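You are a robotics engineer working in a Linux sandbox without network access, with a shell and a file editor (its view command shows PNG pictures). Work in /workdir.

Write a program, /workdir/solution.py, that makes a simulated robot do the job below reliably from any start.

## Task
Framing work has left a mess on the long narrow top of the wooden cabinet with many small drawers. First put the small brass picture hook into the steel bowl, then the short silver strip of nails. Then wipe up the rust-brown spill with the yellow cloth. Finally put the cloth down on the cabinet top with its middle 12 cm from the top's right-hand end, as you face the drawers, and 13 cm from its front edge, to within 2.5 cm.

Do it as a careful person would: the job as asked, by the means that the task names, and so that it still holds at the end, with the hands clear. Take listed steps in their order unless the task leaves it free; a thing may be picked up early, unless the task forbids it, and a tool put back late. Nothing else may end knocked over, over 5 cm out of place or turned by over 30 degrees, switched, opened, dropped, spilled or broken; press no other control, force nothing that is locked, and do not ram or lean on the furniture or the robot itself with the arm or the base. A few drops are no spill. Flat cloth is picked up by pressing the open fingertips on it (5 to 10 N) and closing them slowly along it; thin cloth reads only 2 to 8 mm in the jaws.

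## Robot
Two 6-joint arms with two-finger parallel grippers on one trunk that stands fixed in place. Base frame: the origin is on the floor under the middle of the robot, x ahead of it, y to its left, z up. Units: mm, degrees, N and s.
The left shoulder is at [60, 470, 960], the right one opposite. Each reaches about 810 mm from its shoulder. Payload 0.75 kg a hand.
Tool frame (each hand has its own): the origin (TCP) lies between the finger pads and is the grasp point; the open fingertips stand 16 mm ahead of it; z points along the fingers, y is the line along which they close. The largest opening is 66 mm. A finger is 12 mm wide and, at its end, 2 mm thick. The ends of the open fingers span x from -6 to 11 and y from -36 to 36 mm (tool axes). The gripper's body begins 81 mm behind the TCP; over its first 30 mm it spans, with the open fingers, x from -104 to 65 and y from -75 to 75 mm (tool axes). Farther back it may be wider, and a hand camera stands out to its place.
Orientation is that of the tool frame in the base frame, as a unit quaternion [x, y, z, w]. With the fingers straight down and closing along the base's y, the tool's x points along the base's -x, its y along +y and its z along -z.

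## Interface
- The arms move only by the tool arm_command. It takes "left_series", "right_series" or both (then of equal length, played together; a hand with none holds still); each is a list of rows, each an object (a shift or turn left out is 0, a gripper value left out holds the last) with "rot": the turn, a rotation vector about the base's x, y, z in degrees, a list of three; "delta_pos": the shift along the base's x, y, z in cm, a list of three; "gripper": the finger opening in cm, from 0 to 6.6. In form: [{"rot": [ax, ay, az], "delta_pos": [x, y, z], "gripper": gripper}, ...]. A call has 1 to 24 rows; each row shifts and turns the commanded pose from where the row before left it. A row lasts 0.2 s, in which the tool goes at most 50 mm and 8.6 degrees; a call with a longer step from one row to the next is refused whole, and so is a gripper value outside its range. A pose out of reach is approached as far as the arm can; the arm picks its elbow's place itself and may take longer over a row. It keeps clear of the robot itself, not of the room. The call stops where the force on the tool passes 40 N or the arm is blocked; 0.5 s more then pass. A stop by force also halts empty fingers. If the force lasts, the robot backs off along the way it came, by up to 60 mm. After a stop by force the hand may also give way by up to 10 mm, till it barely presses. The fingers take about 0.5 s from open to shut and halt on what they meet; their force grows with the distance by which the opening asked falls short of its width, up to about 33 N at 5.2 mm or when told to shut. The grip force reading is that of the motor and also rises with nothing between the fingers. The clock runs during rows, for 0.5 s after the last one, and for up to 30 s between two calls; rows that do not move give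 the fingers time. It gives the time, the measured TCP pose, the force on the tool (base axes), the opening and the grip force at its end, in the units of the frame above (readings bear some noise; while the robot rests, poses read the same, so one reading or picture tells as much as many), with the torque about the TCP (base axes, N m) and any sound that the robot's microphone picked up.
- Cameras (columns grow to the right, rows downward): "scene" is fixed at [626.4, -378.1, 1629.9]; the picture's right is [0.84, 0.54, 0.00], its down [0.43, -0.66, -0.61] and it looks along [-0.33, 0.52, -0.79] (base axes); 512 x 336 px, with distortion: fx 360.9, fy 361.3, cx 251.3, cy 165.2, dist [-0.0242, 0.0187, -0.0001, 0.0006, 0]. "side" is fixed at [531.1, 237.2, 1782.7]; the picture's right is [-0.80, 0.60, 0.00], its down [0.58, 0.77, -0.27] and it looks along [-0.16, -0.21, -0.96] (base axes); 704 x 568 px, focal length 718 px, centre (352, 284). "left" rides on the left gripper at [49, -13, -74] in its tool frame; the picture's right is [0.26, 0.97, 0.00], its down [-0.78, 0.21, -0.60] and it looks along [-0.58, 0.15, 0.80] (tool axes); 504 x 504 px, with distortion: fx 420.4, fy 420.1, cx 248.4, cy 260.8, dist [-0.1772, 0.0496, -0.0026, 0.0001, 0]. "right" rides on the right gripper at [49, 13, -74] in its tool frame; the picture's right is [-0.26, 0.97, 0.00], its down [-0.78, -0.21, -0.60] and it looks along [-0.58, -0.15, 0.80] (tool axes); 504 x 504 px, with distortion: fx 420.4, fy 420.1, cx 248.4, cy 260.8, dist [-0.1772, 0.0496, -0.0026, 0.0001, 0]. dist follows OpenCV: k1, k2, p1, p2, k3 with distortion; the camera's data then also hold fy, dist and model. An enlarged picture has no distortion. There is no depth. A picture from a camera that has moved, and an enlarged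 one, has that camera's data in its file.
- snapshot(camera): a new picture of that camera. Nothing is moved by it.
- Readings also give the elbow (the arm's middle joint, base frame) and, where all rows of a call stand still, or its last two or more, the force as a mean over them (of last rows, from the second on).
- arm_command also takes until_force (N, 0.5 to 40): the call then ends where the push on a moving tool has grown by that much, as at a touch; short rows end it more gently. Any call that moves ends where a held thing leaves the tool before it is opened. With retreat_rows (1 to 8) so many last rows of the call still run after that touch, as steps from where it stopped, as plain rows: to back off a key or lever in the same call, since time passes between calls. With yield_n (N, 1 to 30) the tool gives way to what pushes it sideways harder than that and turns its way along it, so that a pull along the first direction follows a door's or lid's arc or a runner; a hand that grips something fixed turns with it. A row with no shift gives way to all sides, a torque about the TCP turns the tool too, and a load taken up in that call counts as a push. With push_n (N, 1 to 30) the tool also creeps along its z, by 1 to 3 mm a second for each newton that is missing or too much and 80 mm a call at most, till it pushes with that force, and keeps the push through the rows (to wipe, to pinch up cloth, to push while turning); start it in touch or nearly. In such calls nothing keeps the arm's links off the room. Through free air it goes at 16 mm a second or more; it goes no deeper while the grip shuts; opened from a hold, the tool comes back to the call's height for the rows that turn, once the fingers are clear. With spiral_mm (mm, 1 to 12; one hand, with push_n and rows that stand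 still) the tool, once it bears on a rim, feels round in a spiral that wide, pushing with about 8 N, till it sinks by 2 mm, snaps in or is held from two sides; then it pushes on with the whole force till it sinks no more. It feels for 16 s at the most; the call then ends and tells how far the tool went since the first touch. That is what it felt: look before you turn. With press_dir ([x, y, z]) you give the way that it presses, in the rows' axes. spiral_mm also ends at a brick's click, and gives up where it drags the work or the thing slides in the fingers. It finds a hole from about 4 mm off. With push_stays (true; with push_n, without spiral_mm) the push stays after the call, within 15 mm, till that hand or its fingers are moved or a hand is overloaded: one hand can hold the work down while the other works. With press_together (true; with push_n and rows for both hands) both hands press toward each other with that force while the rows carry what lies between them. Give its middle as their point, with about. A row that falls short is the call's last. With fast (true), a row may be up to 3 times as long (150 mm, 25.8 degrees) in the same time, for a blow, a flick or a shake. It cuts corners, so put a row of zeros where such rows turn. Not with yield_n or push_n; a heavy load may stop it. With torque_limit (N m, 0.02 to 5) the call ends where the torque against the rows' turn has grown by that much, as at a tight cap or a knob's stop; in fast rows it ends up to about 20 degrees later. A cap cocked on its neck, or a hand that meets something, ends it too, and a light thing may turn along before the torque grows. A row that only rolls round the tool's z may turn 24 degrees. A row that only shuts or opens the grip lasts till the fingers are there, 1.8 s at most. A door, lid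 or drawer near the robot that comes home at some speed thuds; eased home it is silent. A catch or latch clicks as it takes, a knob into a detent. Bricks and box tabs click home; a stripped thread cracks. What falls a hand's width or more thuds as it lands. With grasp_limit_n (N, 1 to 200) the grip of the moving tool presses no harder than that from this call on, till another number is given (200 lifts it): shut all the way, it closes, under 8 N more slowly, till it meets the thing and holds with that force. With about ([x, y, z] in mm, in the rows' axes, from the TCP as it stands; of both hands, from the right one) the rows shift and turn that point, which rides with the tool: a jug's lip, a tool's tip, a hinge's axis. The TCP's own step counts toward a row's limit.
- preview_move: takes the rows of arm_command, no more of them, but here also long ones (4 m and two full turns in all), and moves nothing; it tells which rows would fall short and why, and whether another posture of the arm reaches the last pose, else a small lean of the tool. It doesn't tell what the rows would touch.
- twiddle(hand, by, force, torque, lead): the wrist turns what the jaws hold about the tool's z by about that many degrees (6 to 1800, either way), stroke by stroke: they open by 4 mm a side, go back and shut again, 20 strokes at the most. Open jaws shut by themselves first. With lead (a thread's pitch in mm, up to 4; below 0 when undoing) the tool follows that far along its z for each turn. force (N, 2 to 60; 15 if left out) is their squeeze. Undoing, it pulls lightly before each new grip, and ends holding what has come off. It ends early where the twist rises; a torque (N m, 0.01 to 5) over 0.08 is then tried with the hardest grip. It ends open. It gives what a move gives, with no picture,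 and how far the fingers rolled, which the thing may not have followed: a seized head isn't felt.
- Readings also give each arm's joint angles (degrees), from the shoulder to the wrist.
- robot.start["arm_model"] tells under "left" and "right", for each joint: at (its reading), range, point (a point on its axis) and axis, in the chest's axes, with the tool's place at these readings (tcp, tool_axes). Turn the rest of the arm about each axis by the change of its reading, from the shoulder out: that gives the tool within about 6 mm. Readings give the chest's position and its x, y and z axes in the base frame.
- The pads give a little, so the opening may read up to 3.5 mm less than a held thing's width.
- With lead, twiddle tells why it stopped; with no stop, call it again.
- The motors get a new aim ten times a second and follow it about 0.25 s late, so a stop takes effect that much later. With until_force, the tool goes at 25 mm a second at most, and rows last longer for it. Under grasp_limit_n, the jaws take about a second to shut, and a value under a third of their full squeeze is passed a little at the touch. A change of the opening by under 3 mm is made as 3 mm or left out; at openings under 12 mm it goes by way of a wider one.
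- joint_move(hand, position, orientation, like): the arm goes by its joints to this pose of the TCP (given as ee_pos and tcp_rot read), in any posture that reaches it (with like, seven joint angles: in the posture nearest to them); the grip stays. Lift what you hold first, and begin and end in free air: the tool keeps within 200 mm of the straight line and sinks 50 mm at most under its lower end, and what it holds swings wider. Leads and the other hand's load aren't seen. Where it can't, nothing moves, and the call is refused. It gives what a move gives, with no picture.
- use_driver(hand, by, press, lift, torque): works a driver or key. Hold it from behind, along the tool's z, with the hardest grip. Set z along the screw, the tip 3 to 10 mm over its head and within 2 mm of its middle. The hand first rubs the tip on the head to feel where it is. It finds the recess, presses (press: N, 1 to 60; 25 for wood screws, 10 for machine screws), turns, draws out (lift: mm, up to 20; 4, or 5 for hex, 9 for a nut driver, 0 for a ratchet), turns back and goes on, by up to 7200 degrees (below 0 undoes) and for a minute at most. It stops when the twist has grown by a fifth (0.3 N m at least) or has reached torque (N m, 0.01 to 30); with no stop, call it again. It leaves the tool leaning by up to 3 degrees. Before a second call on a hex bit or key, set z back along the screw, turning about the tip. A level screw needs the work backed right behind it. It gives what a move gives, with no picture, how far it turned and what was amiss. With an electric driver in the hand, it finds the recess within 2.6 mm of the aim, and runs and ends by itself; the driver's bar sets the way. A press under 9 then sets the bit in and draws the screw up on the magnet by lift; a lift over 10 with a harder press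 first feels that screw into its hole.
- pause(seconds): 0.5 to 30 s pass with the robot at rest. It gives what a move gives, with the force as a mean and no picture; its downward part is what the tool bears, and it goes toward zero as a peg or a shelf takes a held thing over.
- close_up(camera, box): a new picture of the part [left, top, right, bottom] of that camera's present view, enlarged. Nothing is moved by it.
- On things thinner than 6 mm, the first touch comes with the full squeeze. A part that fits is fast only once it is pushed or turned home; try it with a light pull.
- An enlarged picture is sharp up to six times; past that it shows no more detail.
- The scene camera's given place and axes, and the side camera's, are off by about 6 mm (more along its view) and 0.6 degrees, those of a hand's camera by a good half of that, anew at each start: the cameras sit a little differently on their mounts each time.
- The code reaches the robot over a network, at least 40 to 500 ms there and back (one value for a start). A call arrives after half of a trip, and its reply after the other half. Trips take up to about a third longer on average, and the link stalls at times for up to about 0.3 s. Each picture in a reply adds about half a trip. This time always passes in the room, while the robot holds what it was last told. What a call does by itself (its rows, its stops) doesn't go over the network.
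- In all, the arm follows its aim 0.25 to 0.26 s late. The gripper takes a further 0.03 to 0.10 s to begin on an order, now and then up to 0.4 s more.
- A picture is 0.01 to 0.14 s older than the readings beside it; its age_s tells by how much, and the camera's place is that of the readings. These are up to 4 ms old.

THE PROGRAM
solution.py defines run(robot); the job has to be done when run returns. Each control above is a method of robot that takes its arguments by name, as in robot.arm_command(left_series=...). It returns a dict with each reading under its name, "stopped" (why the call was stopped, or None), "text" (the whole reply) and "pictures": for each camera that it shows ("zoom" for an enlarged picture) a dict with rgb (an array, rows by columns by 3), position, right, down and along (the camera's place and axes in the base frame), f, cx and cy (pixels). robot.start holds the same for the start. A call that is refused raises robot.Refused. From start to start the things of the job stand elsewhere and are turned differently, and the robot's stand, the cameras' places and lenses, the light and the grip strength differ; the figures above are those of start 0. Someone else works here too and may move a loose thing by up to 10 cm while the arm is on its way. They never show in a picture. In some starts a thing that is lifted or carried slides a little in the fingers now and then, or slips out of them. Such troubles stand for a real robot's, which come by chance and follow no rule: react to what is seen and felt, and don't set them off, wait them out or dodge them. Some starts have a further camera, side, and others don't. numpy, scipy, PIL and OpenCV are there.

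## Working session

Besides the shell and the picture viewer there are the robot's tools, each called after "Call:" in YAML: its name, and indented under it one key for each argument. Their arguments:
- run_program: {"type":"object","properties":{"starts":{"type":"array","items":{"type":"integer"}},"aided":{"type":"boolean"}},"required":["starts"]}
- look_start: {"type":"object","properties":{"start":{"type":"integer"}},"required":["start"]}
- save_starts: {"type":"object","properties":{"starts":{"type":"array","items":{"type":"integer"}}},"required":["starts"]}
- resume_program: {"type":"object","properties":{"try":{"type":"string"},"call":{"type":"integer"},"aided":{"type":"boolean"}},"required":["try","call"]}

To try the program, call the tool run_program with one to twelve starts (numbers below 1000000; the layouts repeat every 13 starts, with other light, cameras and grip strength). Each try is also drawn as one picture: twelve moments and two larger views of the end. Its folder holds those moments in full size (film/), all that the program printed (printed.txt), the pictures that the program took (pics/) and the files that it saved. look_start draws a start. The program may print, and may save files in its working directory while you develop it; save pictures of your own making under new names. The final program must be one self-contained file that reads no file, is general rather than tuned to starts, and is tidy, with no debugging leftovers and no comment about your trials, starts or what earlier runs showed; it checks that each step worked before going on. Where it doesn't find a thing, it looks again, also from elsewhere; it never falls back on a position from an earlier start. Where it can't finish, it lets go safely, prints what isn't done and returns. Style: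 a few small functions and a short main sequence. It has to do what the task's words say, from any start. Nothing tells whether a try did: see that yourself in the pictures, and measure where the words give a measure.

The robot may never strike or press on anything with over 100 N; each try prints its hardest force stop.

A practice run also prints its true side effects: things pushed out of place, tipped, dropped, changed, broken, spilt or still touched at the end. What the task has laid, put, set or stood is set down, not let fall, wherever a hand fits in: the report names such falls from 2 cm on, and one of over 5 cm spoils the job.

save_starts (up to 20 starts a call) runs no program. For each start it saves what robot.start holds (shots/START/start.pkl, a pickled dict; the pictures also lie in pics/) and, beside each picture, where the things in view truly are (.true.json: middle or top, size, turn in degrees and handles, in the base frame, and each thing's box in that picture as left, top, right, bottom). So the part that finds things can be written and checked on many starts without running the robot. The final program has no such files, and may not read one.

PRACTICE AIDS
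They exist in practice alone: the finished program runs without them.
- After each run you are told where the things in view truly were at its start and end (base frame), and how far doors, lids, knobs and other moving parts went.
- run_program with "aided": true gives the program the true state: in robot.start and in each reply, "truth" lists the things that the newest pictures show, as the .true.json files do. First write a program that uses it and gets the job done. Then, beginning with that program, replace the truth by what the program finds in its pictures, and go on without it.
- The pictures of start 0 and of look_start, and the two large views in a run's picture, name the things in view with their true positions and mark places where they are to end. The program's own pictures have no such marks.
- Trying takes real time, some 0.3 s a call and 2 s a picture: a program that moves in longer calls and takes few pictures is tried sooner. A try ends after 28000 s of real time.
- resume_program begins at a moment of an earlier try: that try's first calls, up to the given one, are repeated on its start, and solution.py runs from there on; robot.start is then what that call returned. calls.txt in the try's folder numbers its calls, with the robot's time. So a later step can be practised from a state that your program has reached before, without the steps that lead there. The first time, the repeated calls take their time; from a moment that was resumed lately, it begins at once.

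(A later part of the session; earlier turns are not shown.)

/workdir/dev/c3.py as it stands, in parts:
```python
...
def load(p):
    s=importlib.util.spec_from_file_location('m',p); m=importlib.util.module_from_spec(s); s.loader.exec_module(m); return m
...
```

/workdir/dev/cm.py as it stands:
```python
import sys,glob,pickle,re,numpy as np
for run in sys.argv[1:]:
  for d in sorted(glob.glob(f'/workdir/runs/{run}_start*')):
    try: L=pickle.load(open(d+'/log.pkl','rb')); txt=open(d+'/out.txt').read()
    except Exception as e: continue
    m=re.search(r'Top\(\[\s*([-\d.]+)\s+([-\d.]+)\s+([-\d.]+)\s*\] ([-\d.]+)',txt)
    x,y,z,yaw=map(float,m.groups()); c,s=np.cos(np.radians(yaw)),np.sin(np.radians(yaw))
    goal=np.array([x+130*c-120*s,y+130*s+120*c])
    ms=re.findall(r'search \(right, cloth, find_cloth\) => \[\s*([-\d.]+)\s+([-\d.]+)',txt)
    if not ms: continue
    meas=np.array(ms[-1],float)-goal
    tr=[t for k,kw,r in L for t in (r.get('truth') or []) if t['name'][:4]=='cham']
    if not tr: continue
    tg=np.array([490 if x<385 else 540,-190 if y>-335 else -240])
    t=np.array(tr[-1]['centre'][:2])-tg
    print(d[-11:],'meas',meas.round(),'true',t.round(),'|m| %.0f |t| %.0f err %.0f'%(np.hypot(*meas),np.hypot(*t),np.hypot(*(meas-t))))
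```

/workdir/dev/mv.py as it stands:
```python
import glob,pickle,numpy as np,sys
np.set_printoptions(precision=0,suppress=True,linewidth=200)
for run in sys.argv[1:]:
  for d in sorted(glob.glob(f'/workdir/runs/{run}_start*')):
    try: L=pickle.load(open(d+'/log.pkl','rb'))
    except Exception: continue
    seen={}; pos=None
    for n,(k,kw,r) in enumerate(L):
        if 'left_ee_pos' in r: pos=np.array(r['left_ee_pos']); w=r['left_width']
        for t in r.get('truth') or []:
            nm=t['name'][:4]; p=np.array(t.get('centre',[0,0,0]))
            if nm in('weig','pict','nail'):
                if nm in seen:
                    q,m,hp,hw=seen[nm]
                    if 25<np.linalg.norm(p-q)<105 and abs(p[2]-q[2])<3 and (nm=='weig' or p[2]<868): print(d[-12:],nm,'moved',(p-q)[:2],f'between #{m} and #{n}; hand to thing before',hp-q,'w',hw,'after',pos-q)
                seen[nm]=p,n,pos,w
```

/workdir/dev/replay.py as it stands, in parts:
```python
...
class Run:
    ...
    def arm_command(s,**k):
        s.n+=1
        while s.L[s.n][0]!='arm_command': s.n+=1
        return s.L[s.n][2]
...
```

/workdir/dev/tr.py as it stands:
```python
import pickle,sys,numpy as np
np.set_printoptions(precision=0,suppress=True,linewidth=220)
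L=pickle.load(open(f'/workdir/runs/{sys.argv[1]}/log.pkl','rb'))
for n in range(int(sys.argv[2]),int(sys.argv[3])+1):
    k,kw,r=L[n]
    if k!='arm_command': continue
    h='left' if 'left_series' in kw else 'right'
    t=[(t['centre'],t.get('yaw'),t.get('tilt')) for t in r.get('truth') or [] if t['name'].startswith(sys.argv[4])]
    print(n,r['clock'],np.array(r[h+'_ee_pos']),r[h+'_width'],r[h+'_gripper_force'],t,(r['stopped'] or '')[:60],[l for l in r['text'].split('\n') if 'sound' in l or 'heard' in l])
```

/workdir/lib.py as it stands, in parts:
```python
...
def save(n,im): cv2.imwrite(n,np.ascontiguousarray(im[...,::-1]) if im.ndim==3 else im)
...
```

```bash
cd /workdir; python3 dev/sm.py 029 | grep top; python3 dev/cm.py 029; grep bowl_has runs/029_*/out.txt; python3 dev/mv.py 029; grep -c "left the tool" runs/*/out.txt | grep -v ":0"
```

```text
202(7) top[-7.  1. -5.] -0.8 262.2 stops 0 |B .74 .59 .73 .50 .71 |H .87 .88 .88 |N .00x .00x .00x .90 .61 .48 .61 |in .85 .70 |pinch 1 wipes 1 cloth [-1. -9.]
300(1) top[ 4. -1.  7.] 0.8 259.8 stops 2 |B .16x .43 .53 .51 .52 |H .78 .77 .87 .00x .00x .00x .00x .00x .00x .00x .00x .00x .00x .00x .00x .00x .00x .00x .00x .00x |N  |in .00x .00x |pinch 0 wipes 0 cloth -
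301(2) top[ 0. -1. -5.] 0.7 259.7 stops 2 |B .22x .77 .56 .76 .55 .79 |H .85 .90 .83 |N .90 .26x .00x .16x .86 .79 .64 |in .77 .77 |pinch 2 wipes 1 cloth [-5.  1.]
302(3) top[ 1.  2. -2.] -0.2 268.3 stops 0 |B .28x .77 .58 .76 .59 .75 |H .88 .86 .66 .74 .68 |N .89 .87 .84 |in .84 .78 |pinch 1 wipes 1 cloth [ 3. -3.]
303(4) top[ 2.  2. 11.] 0.7 257.9 stops 0 |B .73 .56 .77 .57 .80 |H .83 .86 .91 |N .87 .57 .76 .73 |in .75 .81 |pinch 1 wipes 1 cloth [8. 2.]
304(5) top[-4. -3. -3.] -0.9 260.7 stops 0 |B .35 .47 .41 .49 .45 |H .86 .85 .75 .80 |N .91 .68 .46 .45 |in .85 .77 |pinch 1 wipes 1 cloth [ 6. -7.]
305(6) top[-3. -2.  2.] 0.1 258.2 stops 0 |B .28x .65 .54 .55 .55 .66 |H .84 .86 .84 |N .00x .00x .31x .91 .85 .77 |in .81 .76 |pinch 1 wipes 1 cloth [-1. -2.]
307(8) top[-4. -0. -2.] -0.3 257.7 stops 0 |B .17x .68 .11x .54 .52 .48 .52 .55 |H .93 .88 .86 |N .88 .77 .84 |in .76 .83 |pinch 1 wipes 1 cloth [ 4. -0.]
308(9) top[ 0.  1. -1.] -0.2 260.2 stops 0 |B .39 .48 .42 .42 .42 |H .85 .90 .76 |N .89 .81 .84 |in .83 .76 |pinch 1 wipes 1 cloth [ 8. -1.]
309(10) top[ 0. -0. -5.] -0.1 265.3 stops 0 |B .73 .57 .75 .52 .74 |H .86 .87 .75 |N .88 .90 .79 |in .85 .80 |pinch 1 wipes 1 cloth [-1. -2.]
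310(11) top[ 5. -1.  4.] 0.6 253.8 stops 0 |B .36 .62 .82 .60 .77 |H .88 .71 .76 |N .82 .68 .74 |in .76 .84 |pinch 1 wipes 1 cloth [ 0. -3.]
311(12) top[-2. -0. -1.] -0.1 263.0 stops 0 |B .81 .60 .77 .57 .79 |H .00x .00x .00x .84 .88 .86 |N .86 .78 .72 |in .80 .73 |pinch 1 wipes 1 cloth [ 3. -3.]
29_start202 meas [-2. -8.] true [-3. -3.] |m| 8 |t| 4 err 5
29_start301 meas [-4. -0.] true [-6.  0.] |m| 4 |t| 6 err 2
29_start302 meas [ 3. -2.] true [ 0. -3.] |m| 4 |t| 3 err 3
29_start303 meas [ 9. -0.] true [6. 6.] |m| 9 |t| 8 err 7
29_start304 meas [ 5. -5.] true [1. 1.] |m| 7 |t| 1 err 7
29_start305 meas [-0. -2.] true [ 1. -1.] |m| 2 |t| 1 err 2
29_start307 meas [3. 1.] true [ 3. -2.] |m| 3 |t| 4 err 3
29_start308 meas [ 8. -0.] true [4. 2.] |m| 8 |t| 4 err 4
29_start309 meas [-1. -2.] true [-6.  1.] |m| 2 |t| 6 err 6
29_start310 meas [ 2. -4.] true [4. 2.] |m| 5 |t| 4 err 7
29_start311 meas [ 3. -3.] true [-2. -3.] |m| 4 |t| 4 err 5
runs/029_start202/out.txt:bowl_has_moved (View) => False [0.1s]
runs/029_start202/out.txt:bowl_has_moved (View) => False [0.1s]
runs/029_start301/out.txt:bowl_has_moved (View) => False [0.2s]
runs/029_start301/out.txt:bowl_has_moved (View) => False [0.1s]
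runs/029_start302/out.txt:bowl_has_moved (View) => False [0.1s]
runs/029_start302/out.txt:bowl_has_moved (View) => False [0.1s]
runs/029_start303/out.txt:bowl_has_moved (View) => False [0.1s]
runs/029_start303/out.txt:bowl_has_moved (View) => False [0.1s]
runs/029_start304/out.txt:bowl_has_moved (View) => False [0.2s]
runs/029_start304/out.txt:bowl_has_moved (View) => False [0.1s]
runs/029_start305/out.txt:bowl_has_moved (View) => False [0.2s]
runs/029_start305/out.txt:bowl_has_moved (View) => False [0.2s]
runs/029_start307/out.txt:bowl_has_moved (View) => False [0.1s]
runs/029_start307/out.txt:bowl_has_moved (View) => False [0.2s]
runs/029_start308/out.txt:bowl_has_moved (View) => False [0.2s]
runs/029_start308/out.txt:bowl_has_moved (View) => False [0.2s]
runs/029_start309/out.txt:bowl_has_moved (View) => False [0.2s]
runs/029_start309/out.txt:bowl_has_moved (View) => False [0.1s]
runs/029_start310/out.txt:bowl_has_moved (View) => False [0.2s]
runs/029_start310/out.txt:bowl_has_moved (View) => False [0.2s]
runs/029_start311/out.txt:bowl_has_moved (View) => False [0.1s]
runs/029_start311/out.txt:bowl_has_moved (View) => False [0.1s]
029_start301 nail moved [-15.  66.] between #58 and #59; hand to thing before [-10.  -4.  55.] w 66.0 after [-10.  -1.  50.]
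029_start303 nail moved [39. 20.] between #58 and #59; hand to thing before [-13.   4. 112.] w 65.9 after [-10.  -4.  58.]
029_start303 nail moved [30. 16.] between #59 and #60; hand to thing before [-49. -24.  58.] w 65.9 after [-50. -24.  52.]
029_start307 weig moved [ 59. -16.] between #30 and #31; hand to thing before [ -18. -102.   88.] w 65.7 after [ -14. -101.   31.]
runs/011_start8/out.txt:1
runs/012_start8/out.txt:1
runs/014_start8/out.txt:1
runs/018_start23/out.txt:1
runs/018_start24/out.txt:1
runs/026_start105/out.txt:1
runs/029_start300/out.txt:1
runs/029_start301/out.txt:1
```

```bash
cd /workdir; python3 dev/tr.py 029_start300 29 50 pict; python3 - <<'E'
from PIL import Image
ims=[Image.open('runs/029_start300/pics/'+n) for n in ('039_left.png','047_left.png','057_left.png','062_left.png')]
W=sum(i.width for i in ims); o=Image.new('RGB',(W,504))
x=0
for i in ims: o.paste(i,(x,0)); x+=i.width
o.save('v/a.png')
E
grep -n "left the tool" runs/*/out.txt | cut -c1-230
```

```text
30 35.7 [467. 134. 982.] 66.0 0.0 [([473.0, 122.0, 865.0], 140.0, 0)]  []
31 36.9 [472. 132. 924.] 66.0 0.1 [([473.0, 122.0, 865.0], 140.0, 0)]  []
32 38.2 [473. 132. 921.] 30.0 0.0 [([473.0, 122.0, 865.0], 140.0, 0)]  []
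34 40.9 [474. 132. 912.] 30.0 0.1 [([473.0, 122.0, 865.0], 140.0, 0)]  []
35 41.7 [478. 130. 906.] 30.0 0.1 [([473.0, 122.0, 865.0], 140.0, 0)]  []
36 44.0 [478. 130. 881.] 30.0 0.0 [([473.0, 122.0, 865.0], 140.0, 0)]  []
37 46.3 [478. 129. 873.] 29.8 0.0 [([473.0, 122.0, 865.0], 140.0, 0)]  []
38 48.5 [478. 129. 874.] 29.8 0.1 [([473.0, 122.0, 865.0], 140.0, 0)]  []
40 51.5 [474. 124. 873.] 12.9 29.4 [([469.0, 116.0, 865.0], 140.0, 1)]  []
41 52.9 [475. 124. 873.] 13.3 13.1 [([469.0, 116.0, 865.0], 140.0, 0)]  []
42 54.0 [474. 130. 892.] 13.2 12.8 [([469.0, 122.0, 883.0], 140.0, 3)]  []
43 54.8 [475. 130. 919.] 13.2 12.7 [([469.0, 122.0, 910.0], 139.0, 3)]  []
44 56.1 [478. 128. 985.] 13.2 12.7 [([471.0, 121.0, 976.0], 139.0, 3)]  []
45 58.7 [ 536.  289. 1003.] 0.0 23.5 [([500.0, -51.0, 15.0], 61.0, 25)] stopped in row 6 (left hand): the held thing left the tool;  ['heard: thud, thud']
46 59.6 [534. 290. 998.] 0.0 22.9 [([518.0, -67.0, 2.0], 20.0, 163)]  []
48 62.2 [534. 291. 997.] 22.9 0.1 [([518.0, -67.0, 2.0], 20.0, 163)]  []
49 63.7 [534. 291. 997.] 66.0 0.1 [([518.0, -67.0, 2.0], 20.0, 163)]  []
50 64.5 [535. 291. 997.] 66.0 0.2 [([518.0, -67.0, 2.0], 20.0, 163)]  []
runs/011_start8/out.txt:50:  #39 t54.1 l n3 d [ 0.   0.  70.5] g None p None -> [515.8 180.1 960.3] [-77.9  -0.4  -0.8] F [ 14 -10   7] w 0.0 stopped in row 3 (left hand): the held thing left the tool; the commanded pose is now th
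runs/012_start8/out.txt:49:  #39 t54.1 l n3 d [ 0.   0.  70.5] g None p None -> [511.8 182.4 890.8] [-77.8  -0.9  -1.2] F [-10   7  -2] w 0.0 stopped in row 1 (left hand): the held thing left the tool; the commanded pose is now th
runs/014_start8/out.txt:73:  #54 t74.9 l n1 d [ -2.2   0.9 -29.9] g None p None -> [598.9 284.6 922.8] [-20.1  11.7  -0.3] F [10 -3  3] w 0.0 stopped in row 1 (left hand): the held thing left the tool; the commanded pose is now th
runs/018_start23/out.txt:48:  #39 t56.9 l n6 d [ 39.9 144.1   7.5] g None p None -> [450.7 197.  969.2] [-21.6  -0.9  -0.9] F [ 5 -3  3] w 0.0 stopped in row 5 (left hand): the held thing left the tool; the commanded pose is now t
runs/018_start24/out.txt:60:  #47 t62.9 l n2 d [ 36.2  -2.3 -30.5] g None p None -> [432.  270.8 970.4] [-29.3   0.3  11.8] F [ 0  0 -1] w 0.0 stopped in row 2 (left hand): the held thing left the tool; the commanded pose is now t
runs/026_start105/out.txt:62:  #48 t57.8 l n5 d [ -3.1   0.1 -61.3] g None p None -> [569.8 287.3 880. ] [-21.   -0.1   8.9] F [0 0 0] w 0.0 stopped in row 5 (left hand): the held thing left the tool; the commanded pose is now the
runs/029_start300/out.txt:57:  #45 t58.7 l n6 d [ 56.5 163.3   9.8] g None p None -> [533.2 288.8 983.4] [-21.   -0.    8.4] F [ 8 -2  5] w 0.0 stopped in row 6 (left hand): the held thing left the tool; the commanded pose is now 
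runs/029_start301/out.txt:64:  #49 t56.9 l n4 d [ -3.5  -0.4 -50.6] g None p None -> [431.7 327.5 921. ] [-22.8   0.1   1. ] F [-3  0 -2] w 0.0 stopped in row 1 (left hand): the held thing left the tool; the commanded pose is now 
```

View /workdir/v/a.png

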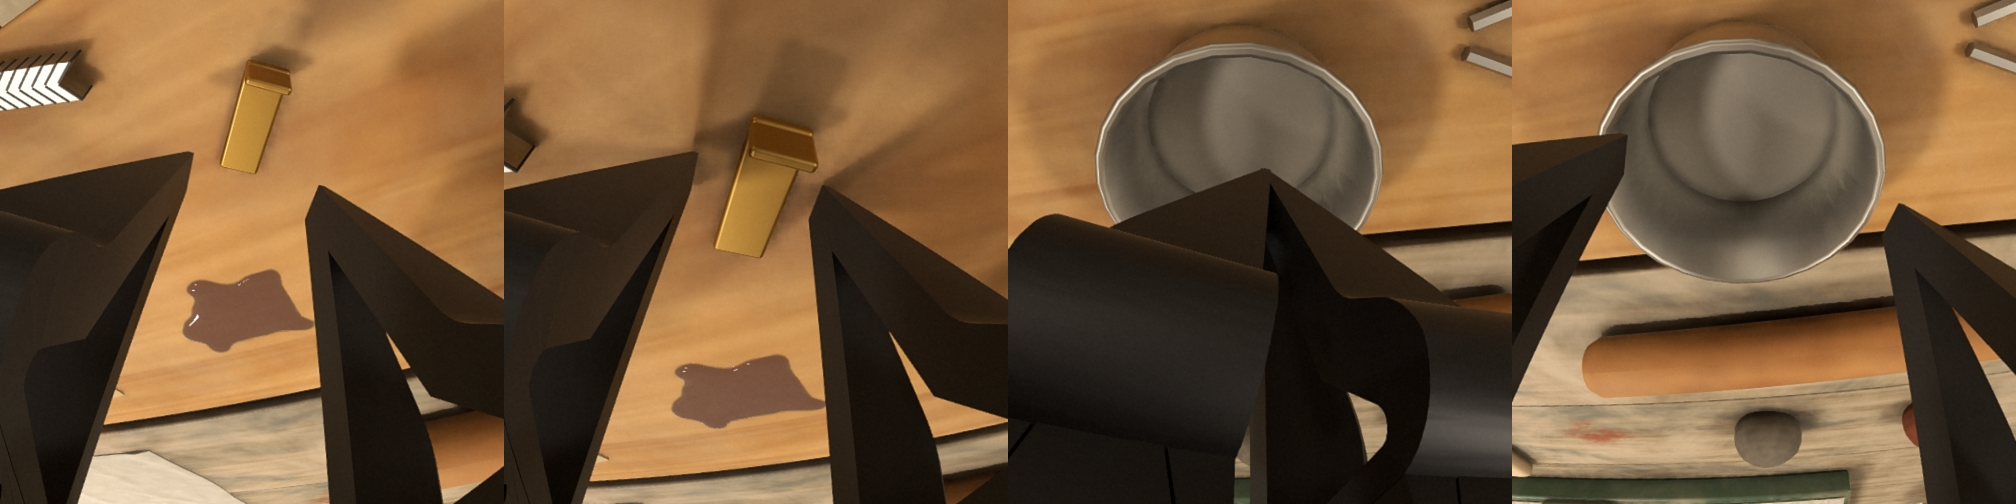

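View /workdir/runs/029_start300/film.png

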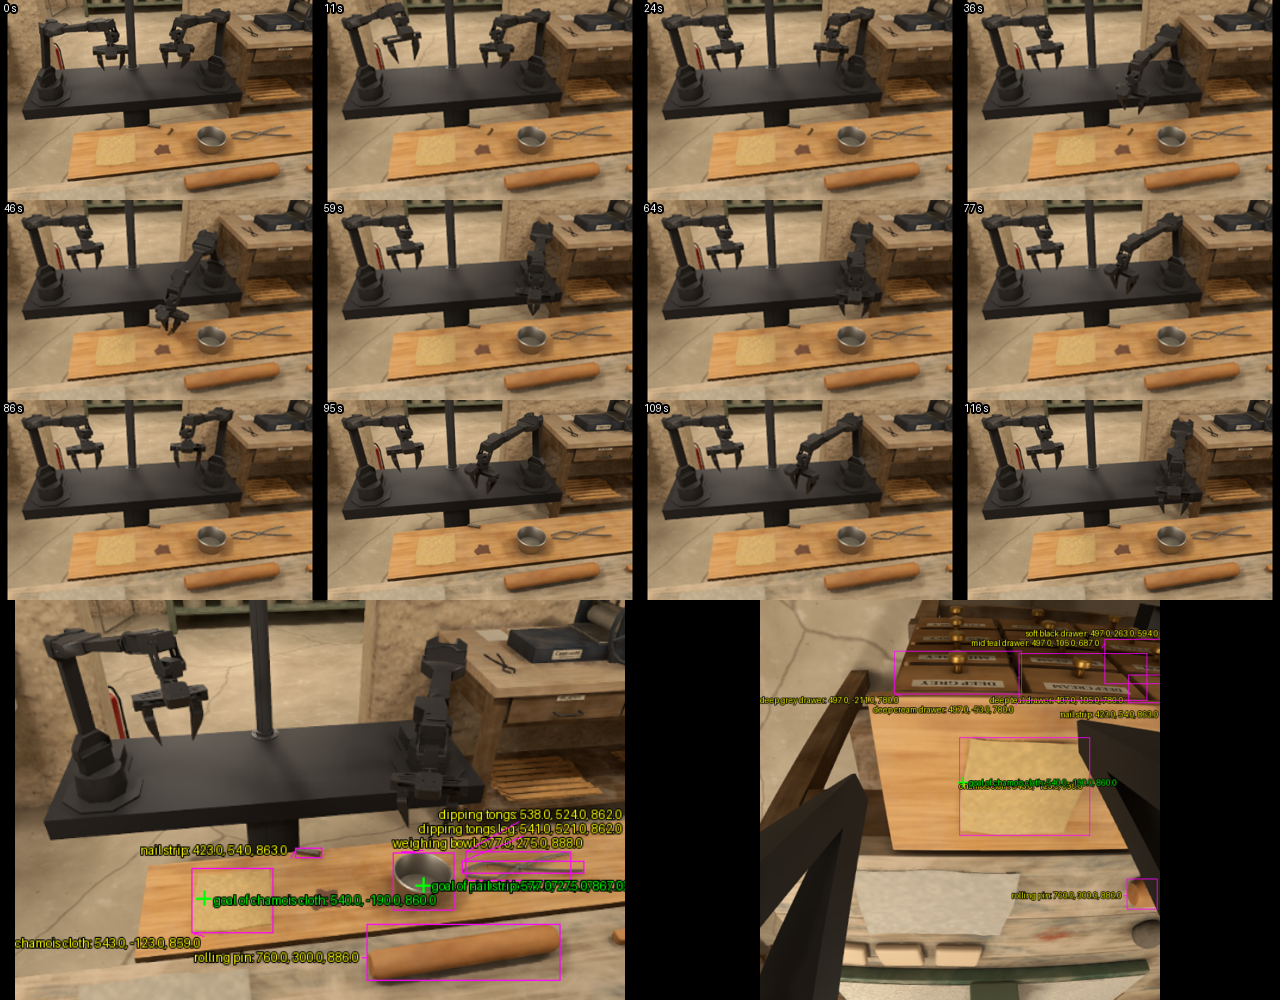

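```bash
cd /workdir; cat dev/trace.py | head -80; python3 - <<'E'
import pickle
L=pickle.load(open('runs/029_start300/log.pkl','rb'))
print(type(L),len(L))
e=L[44]
print(type(e))
try:
    print([type(x) for x in e])
    print(e[0],e[1])
except Exception as ex: print(ex, e.keys())
E
```

```text
# ======== development tracing (not part of the program) ========
import pickle as _pickle, traceback as _tb, time as _time
_LOG=[]; _OUT=None; _main=run
np.set_printoptions(precision=1,suppress=True,linewidth=220)
_S=[0]
def _say(*a,**k):
    if _OUT: print(*a,file=_OUT,flush=True,**k)
class _Proxy:
    def __init__(s,robot): s._r=robot; s.start=robot.start; s.Refused=robot.Refused; s.n=0; _LOG.append(('start',{},robot.start))
    def __getattr__(s,k):
        f=getattr(s._r,k)
        def g(**kw):
            s.n+=1; r=f(**kw); _LOG.append((k,kw,r))
            extra=[l for l in r['text'].split('\n') if not l.startswith(('left_','right_','chest','stops so','clock','left joints','right joints'))]
            if k=='arm_command':
                h='left' if 'left_series' in kw else 'right'; rows=kw[h+'_series']; H=_HANDS.get(h)
                if H: H.reading=r
                _say(f'  #{s.n} t{r["clock"]:.1f} {h[0]} n{len(rows)} d',10*np.sum([w.get('delta_pos',[0,0,0]) for w in rows],0),'g',rows[-1].get('gripper'),'p',kw.get('push_n'),'->',H.place if H else '',H.angles if H else '','F',np.int32(r[h+'_ft_force']),'w',r[h+'_width'],r['stopped'] or '',str(extra)[:150] if extra else '')
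            else:
                _say(f'  #{s.n} {k}',kw,[(t['name'][:5],t['centre'],t.get('yaw'),t.get('tilt')) for t in r.get('truth') or [] if t['name'][:4] in('pict','nail','weig','cham')] or '')
            return r
        return g
_HANDS={}
_hi=Hand.__init__
def _hinit(self,robot,name,*a,**k): _hi(self,robot,name,*a,**k); _HANDS[name]=self
Hand.__init__=_hinit
def _fmt(x):
    if isinstance(x,Top): return f'Top({x.corner} {x.yaw:.1f} {x.depth:.1f})'
    if isinstance(x,(Hand,Kind)): return x.name[:5]
    if isinstance(x,np.ndarray): return str(x) if x.size<8 else f'arr{x.shape} mean {x.reshape(-1,x.shape[-1]).mean(0) if x.shape[-1]<4 else ""}'
    if isinstance(x,(float,np.floating)): return f'{x:.2f}'
    if isinstance(x,(tuple,list)): return '('+', '.join(map(_fmt,x[:8]))+')'
    if isinstance(x,(str,int,bool,np.bool_,np.integer)) or x is None: return str(x)
    return getattr(x,'__name__',type(x).__name__)
def _wrap(name):
    f=globals()[name]
    def g(*a,**k):
        t=_time.process_time(); r=f(*a,**k)
        if name=='best_match': _S[0]=r[0]; return r
        if name[:4] in('find','lies'): _say(f'{_S[0]:.2f}',end=' '); _S[0]=0
        _say(name,_fmt([x for x in a if not isinstance(x,Top)]),'=>',_fmt(r),f'[{_time.process_time()-t:.1f}s]')
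        if name=='survey':
            for c in a[1]: _say('   ',c.name,c.error,c.tip,c.wood*100)
        return r
    g.__name__=name; globals()[name]=g
for _n in [n for n in list(globals()) if n.startswith(('find_','bowl_has','survey','plan_','pick','set_','put_','pinch','wipe','lay','lies_','search','look_','stand','best_match','slide','straddle'))]:
    if callable(globals()[_n]): _wrap(_n)
def run(robot):
    global _OUT
    _OUT=open('out.txt','w'); del _LOG[:]
    try: _main(_Proxy(robot))
    except Exception: _say(_tb.format_exc()); print(_tb.format_exc()[-600:])
    finally: _pickle.dump(_LOG,open('log.pkl','wb'))
<class 'list'> 83
<class 'tuple'>
[<class 'str'>, <class 'dict'>, <class 'dict'>]
arm_command {'left_series': [{'delta_pos': [np.float64(0.0), np.float64(0.0), np.float64(2.1986478174968394)], 'rot': [np.float64(0.0), np.float64(0.0), np.float64(0.0)]}, {'delta_pos': [np.float64(0.0), np.float64(0.0), np.float64(2.19864781749684)], 'rot': [np.float64(0.0), np.float64(0.0), np.float64(0.0)]}, {'delta_pos': [np.float64(0.0), np.float64(0.0), np.float64(2.19864781749684)], 'rot': [np.float64(0.0), np.float64(0.0), np.float64(0.0)]}]}
```

```bash
cd /workdir; for r in 011_start8:36:42 012_start8:36:42 014_start8:52:57 018_start23:35:42 018_start24:40:50 026_start105:46:51 029_start301:44:52; do IFS=: read a b c <<< "$r"; echo == $a; python3 dev/tr.py $a $b $c pict 2>&1 | cut -c1-150; done
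```

```text
== 011_start8
36 50.6 [510. 175. 873.] 13.0 23.8 [([510.0, 176.0, 865.0], 102.0, 1)]  []
37 51.6 [508. 176. 889.] 13.0 24.7 [([508.0, 177.0, 880.0], 101.0, 2)]  []
38 52.5 [508. 176. 905.] 13.0 23.9 [([508.0, 177.0, 897.0], 101.0, 2)]  []
39 54.1 [511. 175. 981.] 0.0 3.6 [([513.0, 174.0, 865.0], 92.0, 0)] stopped in row 3 (left hand): the held thing left the tool;  []
40 56.6 [497. 295. 977.] 0.0 3.3 [([513.0, 174.0, 865.0], 92.0, 0)]  []
42 58.4 [497. 295. 977.] 23.0 0.0 [([513.0, 174.0, 865.0], 92.0, 0)]  []
== 012_start8
36 51.0 [509. 176. 873.] 13.0 23.6 [([510.0, 175.0, 865.0], 103.0, 0)]  []
37 52.0 [507. 178. 889.] 13.0 24.0 [([507.0, 177.0, 880.0], 102.0, 2)]  []
38 52.9 [508. 178. 905.] 13.0 23.8 [([508.0, 177.0, 894.0], 102.0, 3)]  []
39 54.1 [508. 177. 912.] 0.0 3.6 [([513.0, 181.0, 865.0], 84.0, 0)] stopped in row 1 (left hand): the held thing left the tool;  []
40 55.4 [508. 177. 973.] 0.0 4.3 [([513.0, 181.0, 865.0], 84.0, 0)]  []
41 58.0 [492. 297. 981.] 0.0 3.4 [([513.0, 181.0, 865.0], 84.0, 0)]  []
== 014_start8
53 73.3 [596. 280. 976.] 13.0 23.9 [([598.0, 282.0, 966.0], 160.0, 12)]  []
54 74.9 [596. 281. 944.] 0.0 19.1 [([597.0, 282.0, 884.0], -21.0, 93)] stopped in row 1 (left hand): the held thing left the tool;  []
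55 76.4 [596. 280. 943.] 23.0 0.0 [([597.0, 282.0, 884.0], -21.0, 93)]  []
56 77.5 [594. 281. 968.] 23.0 0.1 [([597.0, 282.0, 884.0], -21.0, 93)]  []
57 79.3 [595. 281. 972.] 66.0 0.1 [([597.0, 282.0, 884.0], -21.0, 93)]  []
== 018_start23
35 51.0 [423.  93. 877.] 13.0 29.5 [([413.0, 88.0, 865.0], 2.0, 0)]  []
36 52.2 [420.  95. 890.] 13.0 29.4 [([410.0, 91.0, 878.0], 2.0, 2)]  []
37 53.2 [420.  96. 901.] 13.0 29.4 [([410.0, 91.0, 890.0], 2.0, 3)]  []
38 54.6 [423.  92. 976.] 13.0 29.6 [([413.0, 88.0, 965.0], 3.0, 3)]  []
39 56.9 [453. 198. 988.] 0.0 26.0 [([403.0, 155.0, 865.0], -42.0, 0)] stopped in row 5 (left hand): the held thing left the tool;  ['heard: thud']
40 58.1 [463. 233. 975.] 0.0 26.3 [([403.0, 155.0, 865.0], -42.0, 0)]  []
42 60.9 [463. 235. 975.] 23.0 0.0 [([403.0, 155.0, 865.0], -42.0, 0)]  []
== 018_start24
40 52.7 [543. 105. 871.] 37.6 1.7 [([541.0, 85.0, 865.0], 62.0, 0)]  []
41 54.8 [542. 104. 871.] 12.8 32.6 [([539.0, 83.0, 865.0], 65.0, 2)]  []
42 55.9 [539. 106. 880.] 12.8 32.9 [([535.0, 85.0, 874.0], 65.0, 0)]  []
43 56.7 [540. 106. 904.] 12.8 32.4 [([535.0, 84.0, 898.0], 65.0, 0)]  []
44 57.9 [544. 103. 977.] 12.8 32.7 [([537.0, 81.0, 972.0], 64.0, 0)]  []
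45 60.6 [ 402.  273. 1010.] 12.6 33.4 [([408.0, 256.0, 990.0], 124.0, 26)]  []
47 62.9 [432. 276. 986.] 0.0 25.5 [([221.0, 52.0, 46.0], -114.0, 165)] stopped in row 2 (left hand): the held thing left the tool;  ['heard: thud']
48 63.7 [435. 273. 982.] 0.0 25.6 [([216.0, 53.0, 45.0], -120.0, 164)]  []
49 64.7 [440. 269. 954.] 0.0 25.8 [([211.0, 54.0, 44.0], -127.0, 163)]  []
50 66.2 [440. 268. 952.] 23.0 0.0 [([208.0, 53.0, 44.0], -130.0, 163)]  []
== 026_start105
46 54.4 [ 568.  292. 1000.] 13.2 14.2 [([568.0, 288.0, 990.0], 158.0, 3)]  []
47 55.4 [576. 289. 962.] 13.2 14.3 [([576.0, 285.0, 952.0], 158.0, 2)]  []
48 57.8 [572. 290. 899.] 0.0 26.3 [([579.0, 293.0, 871.0], 156.0, 0)] stopped in row 5 (left hand): the held thing left the tool;  []
49 59.2 [573. 290. 899.] 22.9 0.1 [([579.0, 293.0, 871.0], 156.0, 0)]  []
50 60.4 [575. 289. 971.] 22.9 0.1 [([579.0, 293.0, 871.0], 156.0, 0)]  []
51 61.2 [576. 289. 989.] 22.9 0.0 [([579.0, 293.0, 871.0], 156.0, 0)]  []
== 029_start301
44 52.8 [ 397.  326. 1000.] 13.2 13.1 [([394.0, 325.0, 991.0], 157.0, 2)]  []
46 54.5 [430. 332. 983.] 13.2 13.2 [([427.0, 331.0, 973.0], 157.0, 2)]  []
47 55.5 [438. 327. 947.] 13.2 13.0 [([435.0, 327.0, 936.0], 157.0, 4)]  []
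49 56.9 [437. 327. 942.] 0.0 24.2 [([445.0, 319.0, 871.0], 142.0, 0)] stopped in row 1 (left hand): the held thing left the tool;  []
50 58.5 [438. 327. 942.] 23.1 0.0 [([445.0, 319.0, 871.0], 142.0, 0)]  []
51 59.4 [435. 327. 963.] 23.1 0.1 [([445.0, 319.0, 871.0], 142.0, 0)]  []
52 60.8 [436. 327. 964.] 66.0 0.1 [([445.0, 319.0, 871.0], 142.0, 0)]  []
```

```bash
cd /workdir; python3 - <<'E'
import pickle,numpy as np
L=pickle.load(open('runs/029_start300/log.pkl','rb'))
rows=[{k:[round(float(x),4) for x in v] for k,v in r.items()} for r in L[45][1]['left_series']]
print(rows); print(L[45][2]['text'])
open('solution.py','w').write('''
import numpy as np
ROWS=%r
def show(tag,r):
    print(tag,round(r["clock"],2),np.round(r["left_ee_pos"]),r["left_width"],r["left_gripper_force"],[(t["centre"],t.get("yaw"),t.get("tilt")) for t in r.get("truth") or [] if t["name"][:4]=="pict"],(r["stopped"] or "")[:60],[l for l in r["text"].split("\\n") if "heard" in l])
def run(robot):
    show("start",robot.start)
    for row in ROWS:
        show("row",robot.arm_command(left_series=[row]))
'''%rows)
E
```

```text
[{'delta_pos': [0.9431, 2.7214, 0.1626], 'rot': [0.0351, -0.3748, 3.1295]}, {'delta_pos': [0.9425, 2.7212, 0.1626], 'rot': [0.0334, -0.3754, 3.1295]}, {'delta_pos': [0.9419, 2.7211, 0.1626], 'rot': [0.0317, -0.376, 3.1294]}, {'delta_pos': [0.9414, 2.7208, 0.1626], 'rot': [0.0301, -0.3768, 3.1293]}, {'delta_pos': [0.9408, 2.7206, 0.1626], 'rot': [0.0286, -0.3776, 3.1292]}, {'delta_pos': [0.9403, 2.7203, 0.1626], 'rot': [0.027, -0.3785, 3.1291]}]
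clock: 58.7
left_ee_pos: [535.7, 289.3, 1002.7]
left_tcp_rot: [0.213, 0.975, 0.046, 0.051]
left_ft_force: [8.4, -2.9, 5.4]
left_moment: [0.22, 0.37, 0.06]
left_width: 0.0
left_gripper_force: 23.5
left_joint angles: [23.3, 27.7, 0.0, 61.8, -6.3, 85.8, -1.2]
left_elbow: [236.0, 393.9, 1198.0]
right_ee_pos: [309.0, -207.2, 1131.3]
right_tcp_rot: [-0.127, 0.989, 0.01, 0.076]
right_ft_force: [-3.3, -2.5, -3.7]
right_moment: [0.19, -0.17, 0.0]
right_width: 66.0
right_gripper_force: 0.1
right_joint angles: [49.3, -2.9, 0.0, 80.2, -5.0, 95.5, 33.8]
right_elbow: [88.8, -436.0, 1263.1]
left joints allow a turn about the tool's z of: [170.0, -170.0]
chest position: [0.1, 0.0, 960.0]
chest axes: [[1.0, 0.0, 0.0], [0.0, 1.0, 0.0], [0.0, 0.0, 1.0]]
heard: thud, thud
stopped in row 6 (left hand): the held thing left the tool; the commanded pose is now the measured one
```

Call:
resume_program:
  try: "029_start300"
  call: 44
  aided: true

```text
start 300: the program ran to its end; ended at 63 s after 6 calls; force stops 0; side effects: none; picture: runs/030_start300/film.png
truly, at the start (base frame, mm): picture hook middle [473.0, 122.0, 865.0], turned 140.0 degrees; weighing bowl middle [577.0, 275.0, 888.0], turned 91.0 degrees; nail strip middle [423.0, 54.0, 863.0], turned -111.0 degrees; chamois cloth middle [543.0, -123.0, 859.0], its own corners [[465.0, -40.0, 864.0], [460.0, -196.0, 859.0], [617.0, -204.0, 860.0], [622.0, -47.0, 859.0]], 100% lying open; glaze library top top [540.0, 500.0, 858.0], turned -90.0 degrees; deep teal drawer middle [497.0, 105.0, 780.0], slid to 0.0 (shut 0.0, open 172.0); deep black drawer middle [497.0, 263.0, 780.0], slid to 0.0 (shut 0.0, open 172.0); deep cream drawer middle [497.0, -53.0, 780.0], slid to 0.0 (shut 0.0, open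 172.0); deep grey drawer middle [497.0, -211.0, 780.0], slid to 0.0 (shut 0.0, open 172.0)
truly, at the end (base frame, mm): picture hook middle [484.0, 301.0, 865.0], turned -134.0 degrees; weighing bowl middle [577.0, 275.0, 888.0], turned 91.0 degrees; nail strip middle [423.0, 54.0, 863.0], turned -111.0 degrees; chamois cloth middle [543.0, -123.0, 859.0], its own corners [[465.0, -40.0, 864.0], [460.0, -196.0, 859.0], [617.0, -204.0, 860.0], [622.0, -47.0, 859.0]], 100% lying open; glaze library top top [540.0, 500.0, 858.0], turned -90.0 degrees; deep black drawer middle [497.0, 263.0, 780.0], slid to 0.0 (shut 0.0, open 172.0); deep teal drawer middle [497.0, 105.0, 780.0], slid to 0.0 (shut 0.0, open 172.0); rolling pin middle [760.0, 300.0, 886.0], turned 92.0 degrees; deep red drawer middle [497.0, 421.0, 780.0], slid to 0.0 (shut 0.0, open 172.0); dipping tongs leg middle [541.0, 521.0, 862.0], turned to 0.0 degrees (shut 0.0, open 40.0); dipping tongs middle [538.0, 524.0, 862.0], turned -90.0 degrees; mid black drawer middle [497.0, 263.0, 687.0], slid to 0.0 (shut 0.0, open 172.0); mid teal drawer middle [497.0, 105.0, 687.0], slid to 0.0 (shut 0.0, open 172.0); mid red drawer middle [497.0, 421.0, 687.0], slid to 0.0 (shut 0.0, open 172.0); deep cream drawer middle [497.0, -53.0, 780.0], slid to 0.0 (shut 0.0, open 172.0); deep yellow drawer middle [497.0, 579.0, 780.0], slid to 0.0 (shut 0.0, open 172.0)
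truly, parts that move: deep teal drawer slides from 0 (shut) to 172 (open) mm: 0 at the start, 0 to 0 on the way, 0 at the end; deep black drawer slides from 0 (shut) to 172 (open) mm: 0 at the start, 0 to 0 on the way, 0 at the end; deep cream drawer slides from 0 (shut) to 172 (open) mm: 0 at the start, 0 to 0 on the way, 0 at the end; deep grey drawer slides from 0 (shut) to 172 (open) mm: 0 at the start, 0 to 0 on the way, 0 at the end; mid grey drawer slides from 0 (shut) to 172 (open) mm: 0 at the start, 0 to 0 on the way, 0 at the end; mid cream drawer slides from 0 (shut) to 172 (open) mm: 0 at the start, 0 to 0 on the way, 0 at the end; mid teal drawer slides from 0 (shut) to 172 (open) mm: 0 at the start, 0 to 0 on the way, 0 at the end; mid black drawer slides from 0 (shut) to 172 (open) mm: 0 at the start, 0 to 0 on the way, 0 at the end
start 56.1 [478. 128. 985.] 13.2 12.7 [([471.0, 121.0, 976.0], 139.0, 3)]  []
row 57.0 [487. 154. 991.] 13.2 13.6 [([482.0, 148.0, 983.0], 142.0, 2)]  []
row 58.0 [497. 181. 994.] 13.2 13.3 [([492.0, 175.0, 985.0], 145.0, 2)]  []
row 58.8 [506. 208. 997.] 13.2 12.9 [([502.0, 202.0, 989.0], 148.0, 2)]  []
row 60.7 [515. 236. 998.] 0.0 23.7 [([484.0, 301.0, 865.0], -134.0, 0)] stopped in row 1 (left hand): the held thing left the tool;  ['heard: thud']
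row 61.8 [517. 240. 998.] 0.0 23.6 [([484.0, 301.0, 865.0], -134.0, 0)] stopped in row 1 (left hand): the held thing left the tool;  []
row 62.6 [526. 263. 992.] 0.0 23.4 [([484.0, 301.0, 865.0], -134.0, 0)]  []
```

```bash
cd /workdir; cat > dev/mkexp.py <<'E'
import sys,pickle
L=pickle.load(open('/workdir/runs/029_start300/log.pkl','rb'))
rows=[{k:[round(float(x),4) for x in v] for k,v in r.items()} for r in L[45][1]['left_series']]
open('/workdir/solution.py','w').write('''
import numpy as np
ROWS=%r
STILL={"delta_pos":[0,0,0]}
def show(tag,r):
    print(tag,round(r["clock"],2),np.round(r["left_ee_pos"]),r["left_width"],r["left_gripper_force"],[(t["centre"],t.get("yaw"),t.get("tilt")) for t in r.get("truth") or [] if t["name"][:4]=="pict"],(r["stopped"] or "")[:60],[l for l in r["text"].split("\\n") if "heard" in l])
def run(robot):
    def do(rows,**k): show("do",robot.arm_command(left_series=rows,**k))
%s
'''%(rows,'\n'.join('    '+l for l in sys.argv[1:])))
E
python3 dev/mkexp.py 'do([STILL],grasp_limit_n=5)' 'do(ROWS)' 'do([STILL])'
```

```text
(no output)
```

Call:
resume_program:
  try: "029_start300"
  call: 44
  aided: true

```text
start 300: the program ran to its end; ended at 60 s after 3 calls; force stops 0; side effects: picture hook is still touched; picture: runs/031_start300/film.png
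truly, at the start (base frame, mm): picture hook middle [473.0, 122.0, 865.0], turned 140.0 degrees; weighing bowl middle [577.0, 275.0, 888.0], turned 91.0 degrees; nail strip middle [423.0, 54.0, 863.0], turned -111.0 degrees; chamois cloth middle [543.0, -123.0, 859.0], its own corners [[465.0, -40.0, 864.0], [460.0, -196.0, 859.0], [617.0, -204.0, 860.0], [622.0, -47.0, 859.0]], 100% lying open; glaze library top top [540.0, 500.0, 858.0], turned -90.0 degrees; deep teal drawer middle [497.0, 105.0, 780.0], slid to 0.0 (shut 0.0, open 172.0); deep black drawer middle [497.0, 263.0, 780.0], slid to 0.0 (shut 0.0, open 172.0); deep cream drawer middle [497.0, -53.0, 780.0], slid to 0.0 (shut 0.0, open 172.0); deep grey drawer middle [497.0, -211.0, 780.0], slid to 0.0 (shut 0.0, open 172.0)
truly, at the end (base frame, mm): picture hook middle [534.0, 285.0, 994.0], turned 158.0 degrees; weighing bowl middle [577.0, 275.0, 888.0], turned 91.0 degrees; nail strip middle [423.0, 54.0, 863.0], turned -111.0 degrees; chamois cloth middle [543.0, -123.0, 859.0], its own corners [[465.0, -40.0, 864.0], [460.0, -196.0, 859.0], [617.0, -204.0, 860.0], [622.0, -47.0, 859.0]], 100% lying open; glaze library top top [540.0, 500.0, 858.0], turned -90.0 degrees; deep black drawer middle [497.0, 263.0, 780.0], slid to 0.0 (shut 0.0, open 172.0); rolling pin middle [760.0, 300.0, 886.0], turned 92.0 degrees; deep red drawer middle [497.0, 421.0, 780.0], slid to 0.0 (shut 0.0, open 172.0); dipping tongs leg middle [541.0, 521.0, 862.0], turned to 0.0 degrees (shut 0.0, open 40.0); dipping tongs middle [538.0, 524.0, 862.0], turned -90.0 degrees; deep teal drawer middle [497.0, 105.0, 780.0], slid to 0.0 (shut 0.0, open 172.0); mid teal drawer middle [497.0, 105.0, 687.0], slid to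 0.0 (shut 0.0, open 172.0); deep yellow drawer middle [497.0, 579.0, 780.0], slid to 0.0 (shut 0.0, open 172.0); deep grey drawer middle [497.0, -211.0, 780.0], slid to 0.0 (shut 0.0, open 172.0); deep cream drawer middle [497.0, -53.0, 780.0], slid to 0.0 (shut 0.0, open 172.0); soft black drawer middle [497.0, 263.0, 594.0], slid to 0.0 (shut 0.0, open 172.0)
truly, parts that move: deep teal drawer slides from 0 (shut) to 172 (open) mm: 0 at the start, 0 to 0 on the way, 0 at the end; deep black drawer slides from 0 (shut) to 172 (open) mm: 0 at the start, 0 to 0 on the way, 0 at the end; deep cream drawer slides from 0 (shut) to 172 (open) mm: 0 at the start, 0 to 0 on the way, 0 at the end; deep grey drawer slides from 0 (shut) to 172 (open) mm: 0 at the start, 0 to 0 on the way, 0 at the end; mid teal drawer slides from 0 (shut) to 172 (open) mm: 0 at the start, 0 to 0 on the way, 0 at the end; mid cream drawer slides from 0 (shut) to 172 (open) mm: 0 at the start, 0 to 0 on the way, 0 at the end; deep red drawer slides from 0 (shut) to 172 (open) mm: 0 at the start, 0 to 0 on the way, 0 at the end; soft teal drawer slides from 0 (shut) to 172 (open) mm: 0 at the start, 0 to 0 on the way, 0 at the end
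do 57.5 [478. 128. 987.] 13.5 6.7 [([472.0, 121.0, 978.0], 139.0, 3)]  []
do 59.3 [ 537.  289. 1003.] 13.5 7.3 [([534.0, 285.0, 993.0], 158.0, 2)]  []
do 60.2 [ 536.  289. 1003.] 13.5 6.9 [([534.0, 285.0, 994.0], 158.0, 2)]  []
```

```bash
cd /workdir; python3 dev/mkexp.py 'BACK=[{k:[-x for x in v] for k,v in r.items()} for r in ROWS[::-1]]' 'do([STILL],grasp_limit_n=5)' 'for _ in range(6): do(ROWS); do(BACK)'
```

```text
(no output)
```

Call:
resume_program:
  try: "029_start300"
  call: 44
  aided: true

```text
start 300: the program ran to its end; ended at 79 s after 13 calls; force stops 0; side effects: none; picture: runs/032_start300/film.png
truly, at the start (base frame, mm): picture hook middle [473.0, 122.0, 865.0], turned 140.0 degrees; weighing bowl middle [577.0, 275.0, 888.0], turned 91.0 degrees; nail strip middle [423.0, 54.0, 863.0], turned -111.0 degrees; chamois cloth middle [543.0, -123.0, 859.0], its own corners [[465.0, -40.0, 864.0], [460.0, -196.0, 859.0], [617.0, -204.0, 860.0], [622.0, -47.0, 859.0]], 100% lying open; glaze library top top [540.0, 500.0, 858.0], turned -90.0 degrees; deep teal drawer middle [497.0, 105.0, 780.0], slid to 0.0 (shut 0.0, open 172.0); deep black drawer middle [497.0, 263.0, 780.0], slid to 0.0 (shut 0.0, open 172.0); deep cream drawer middle [497.0, -53.0, 780.0], slid to 0.0 (shut 0.0, open 172.0); deep grey drawer middle [497.0, -211.0, 780.0], slid to 0.0 (shut 0.0, open 172.0)
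truly, at the end (base frame, mm): picture hook middle [603.0, 286.0, 871.0], turned 95.0 degrees; weighing bowl middle [577.0, 275.0, 888.0], turned 91.0 degrees; nail strip middle [423.0, 54.0, 863.0], turned -111.0 degrees; chamois cloth middle [543.0, -123.0, 859.0], its own corners [[465.0, -40.0, 864.0], [460.0, -196.0, 859.0], [617.0, -204.0, 860.0], [622.0, -47.0, 859.0]], 100% lying open; glaze library top top [540.0, 500.0, 858.0], turned -90.0 degrees; deep black drawer middle [497.0, 263.0, 780.0], slid to 0.0 (shut 0.0, open 172.0); rolling pin middle [760.0, 300.0, 886.0], turned 92.0 degrees; deep red drawer middle [497.0, 421.0, 780.0], slid to 0.0 (shut 0.0, open 172.0); deep teal drawer middle [497.0, 105.0, 780.0], slid to 0.0 (shut 0.0, open 172.0); dipping tongs leg middle [541.0, 521.0, 862.0], turned to 0.0 degrees (shut 0.0, open 40.0); dipping tongs middle [538.0, 524.0, 862.0], turned -90.0 degrees; mid teal drawer middle [497.0, 105.0, 687.0], slid to 0.0 (shut 0.0, open 172.0); deep yellow drawer middle [497.0, 579.0, 780.0], slid to 0.0 (shut 0.0, open 172.0); deep grey drawer middle [497.0, -211.0, 780.0], slid to 0.0 (shut 0.0, open 172.0); deep cream drawer middle [497.0, -53.0, 780.0], slid to 0.0 (shut 0.0, open 172.0); soft black drawer middle [497.0, 263.0, 594.0], slid to 0.0 (shut 0.0, open 172.0)
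truly, parts that move: deep teal drawer slides from 0 (shut) to 172 (open) mm: 0 at the start, 0 to 0 on the way, 0 at the end; deep black drawer slides from 0 (shut) to 172 (open) mm: 0 at the start, 0 to 0 on the way, 0 at the end; deep cream drawer slides from 0 (shut) to 172 (open) mm: 0 at the start, 0 to 0 on the way, 0 at the end; deep grey drawer slides from 0 (shut) to 172 (open) mm: 0 at the start, 0 to 0 on the way, 0 at the end; mid teal drawer slides from 0 (shut) to 172 (open) mm: 0 at the start, 0 to 0 on the way, 0 at the end; mid cream drawer slides from 0 (shut) to 172 (open) mm: 0 at the start, 0 to 0 on the way, 0 at the end; deep red drawer slides from 0 (shut) to 172 (open) mm: 0 at the start, 0 to 0 on the way, 0 at the end; soft teal drawer slides from 0 (shut) to 172 (open) mm: 0 at the start, 0 to 0 on the way, 0 at the end
do 57.5 [478. 128. 987.] 13.5 6.7 [([472.0, 121.0, 978.0], 139.0, 3)]  []
do 59.3 [ 537.  289. 1003.] 13.5 7.3 [([534.0, 285.0, 993.0], 158.0, 2)]  []
do 61.2 [ 477.  132. 1006.] 13.5 6.9 [([471.0, 125.0, 998.0], 139.0, 1)]  []
do 63.0 [ 534.  290. 1001.] 13.5 7.1 [([532.0, 286.0, 992.0], 158.0, 2)]  []
do 65.0 [ 478.  130. 1005.] 13.3 6.9 [([471.0, 123.0, 995.0], 140.0, 2)]  []
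do 66.9 [ 534.  289. 1001.] 13.3 6.2 [([532.0, 285.0, 991.0], 158.0, 3)]  []
do 68.7 [ 477.  132. 1007.] 13.3 6.7 [([471.0, 125.0, 997.0], 140.0, 2)]  []
do 70.5 [ 536.  288. 1004.] 13.3 6.9 [([534.0, 284.0, 993.0], 158.0, 3)]  []
do 71.9 [ 532.  280. 1004.] 0.0 18.9 [([603.0, 286.0, 871.0], 95.0, 0)] stopped in row 1 (left hand): the held thing left the tool;  []
do 73.7 [ 588.  441. 1018.] 0.0 19.0 [([603.0, 286.0, 871.0], 95.0, 0)]  []
do 75.6 [534. 282. 994.] 0.0 20.0 [([603.0, 286.0, 871.0], 95.0, 0)]  []
do 77.5 [ 586.  441. 1017.] 0.0 19.4 [([603.0, 286.0, 871.0], 95.0, 0)]  []
do 79.4 [535. 282. 995.] 0.0 19.1 [([603.0, 286.0, 871.0], 95.0, 0)]  []
```

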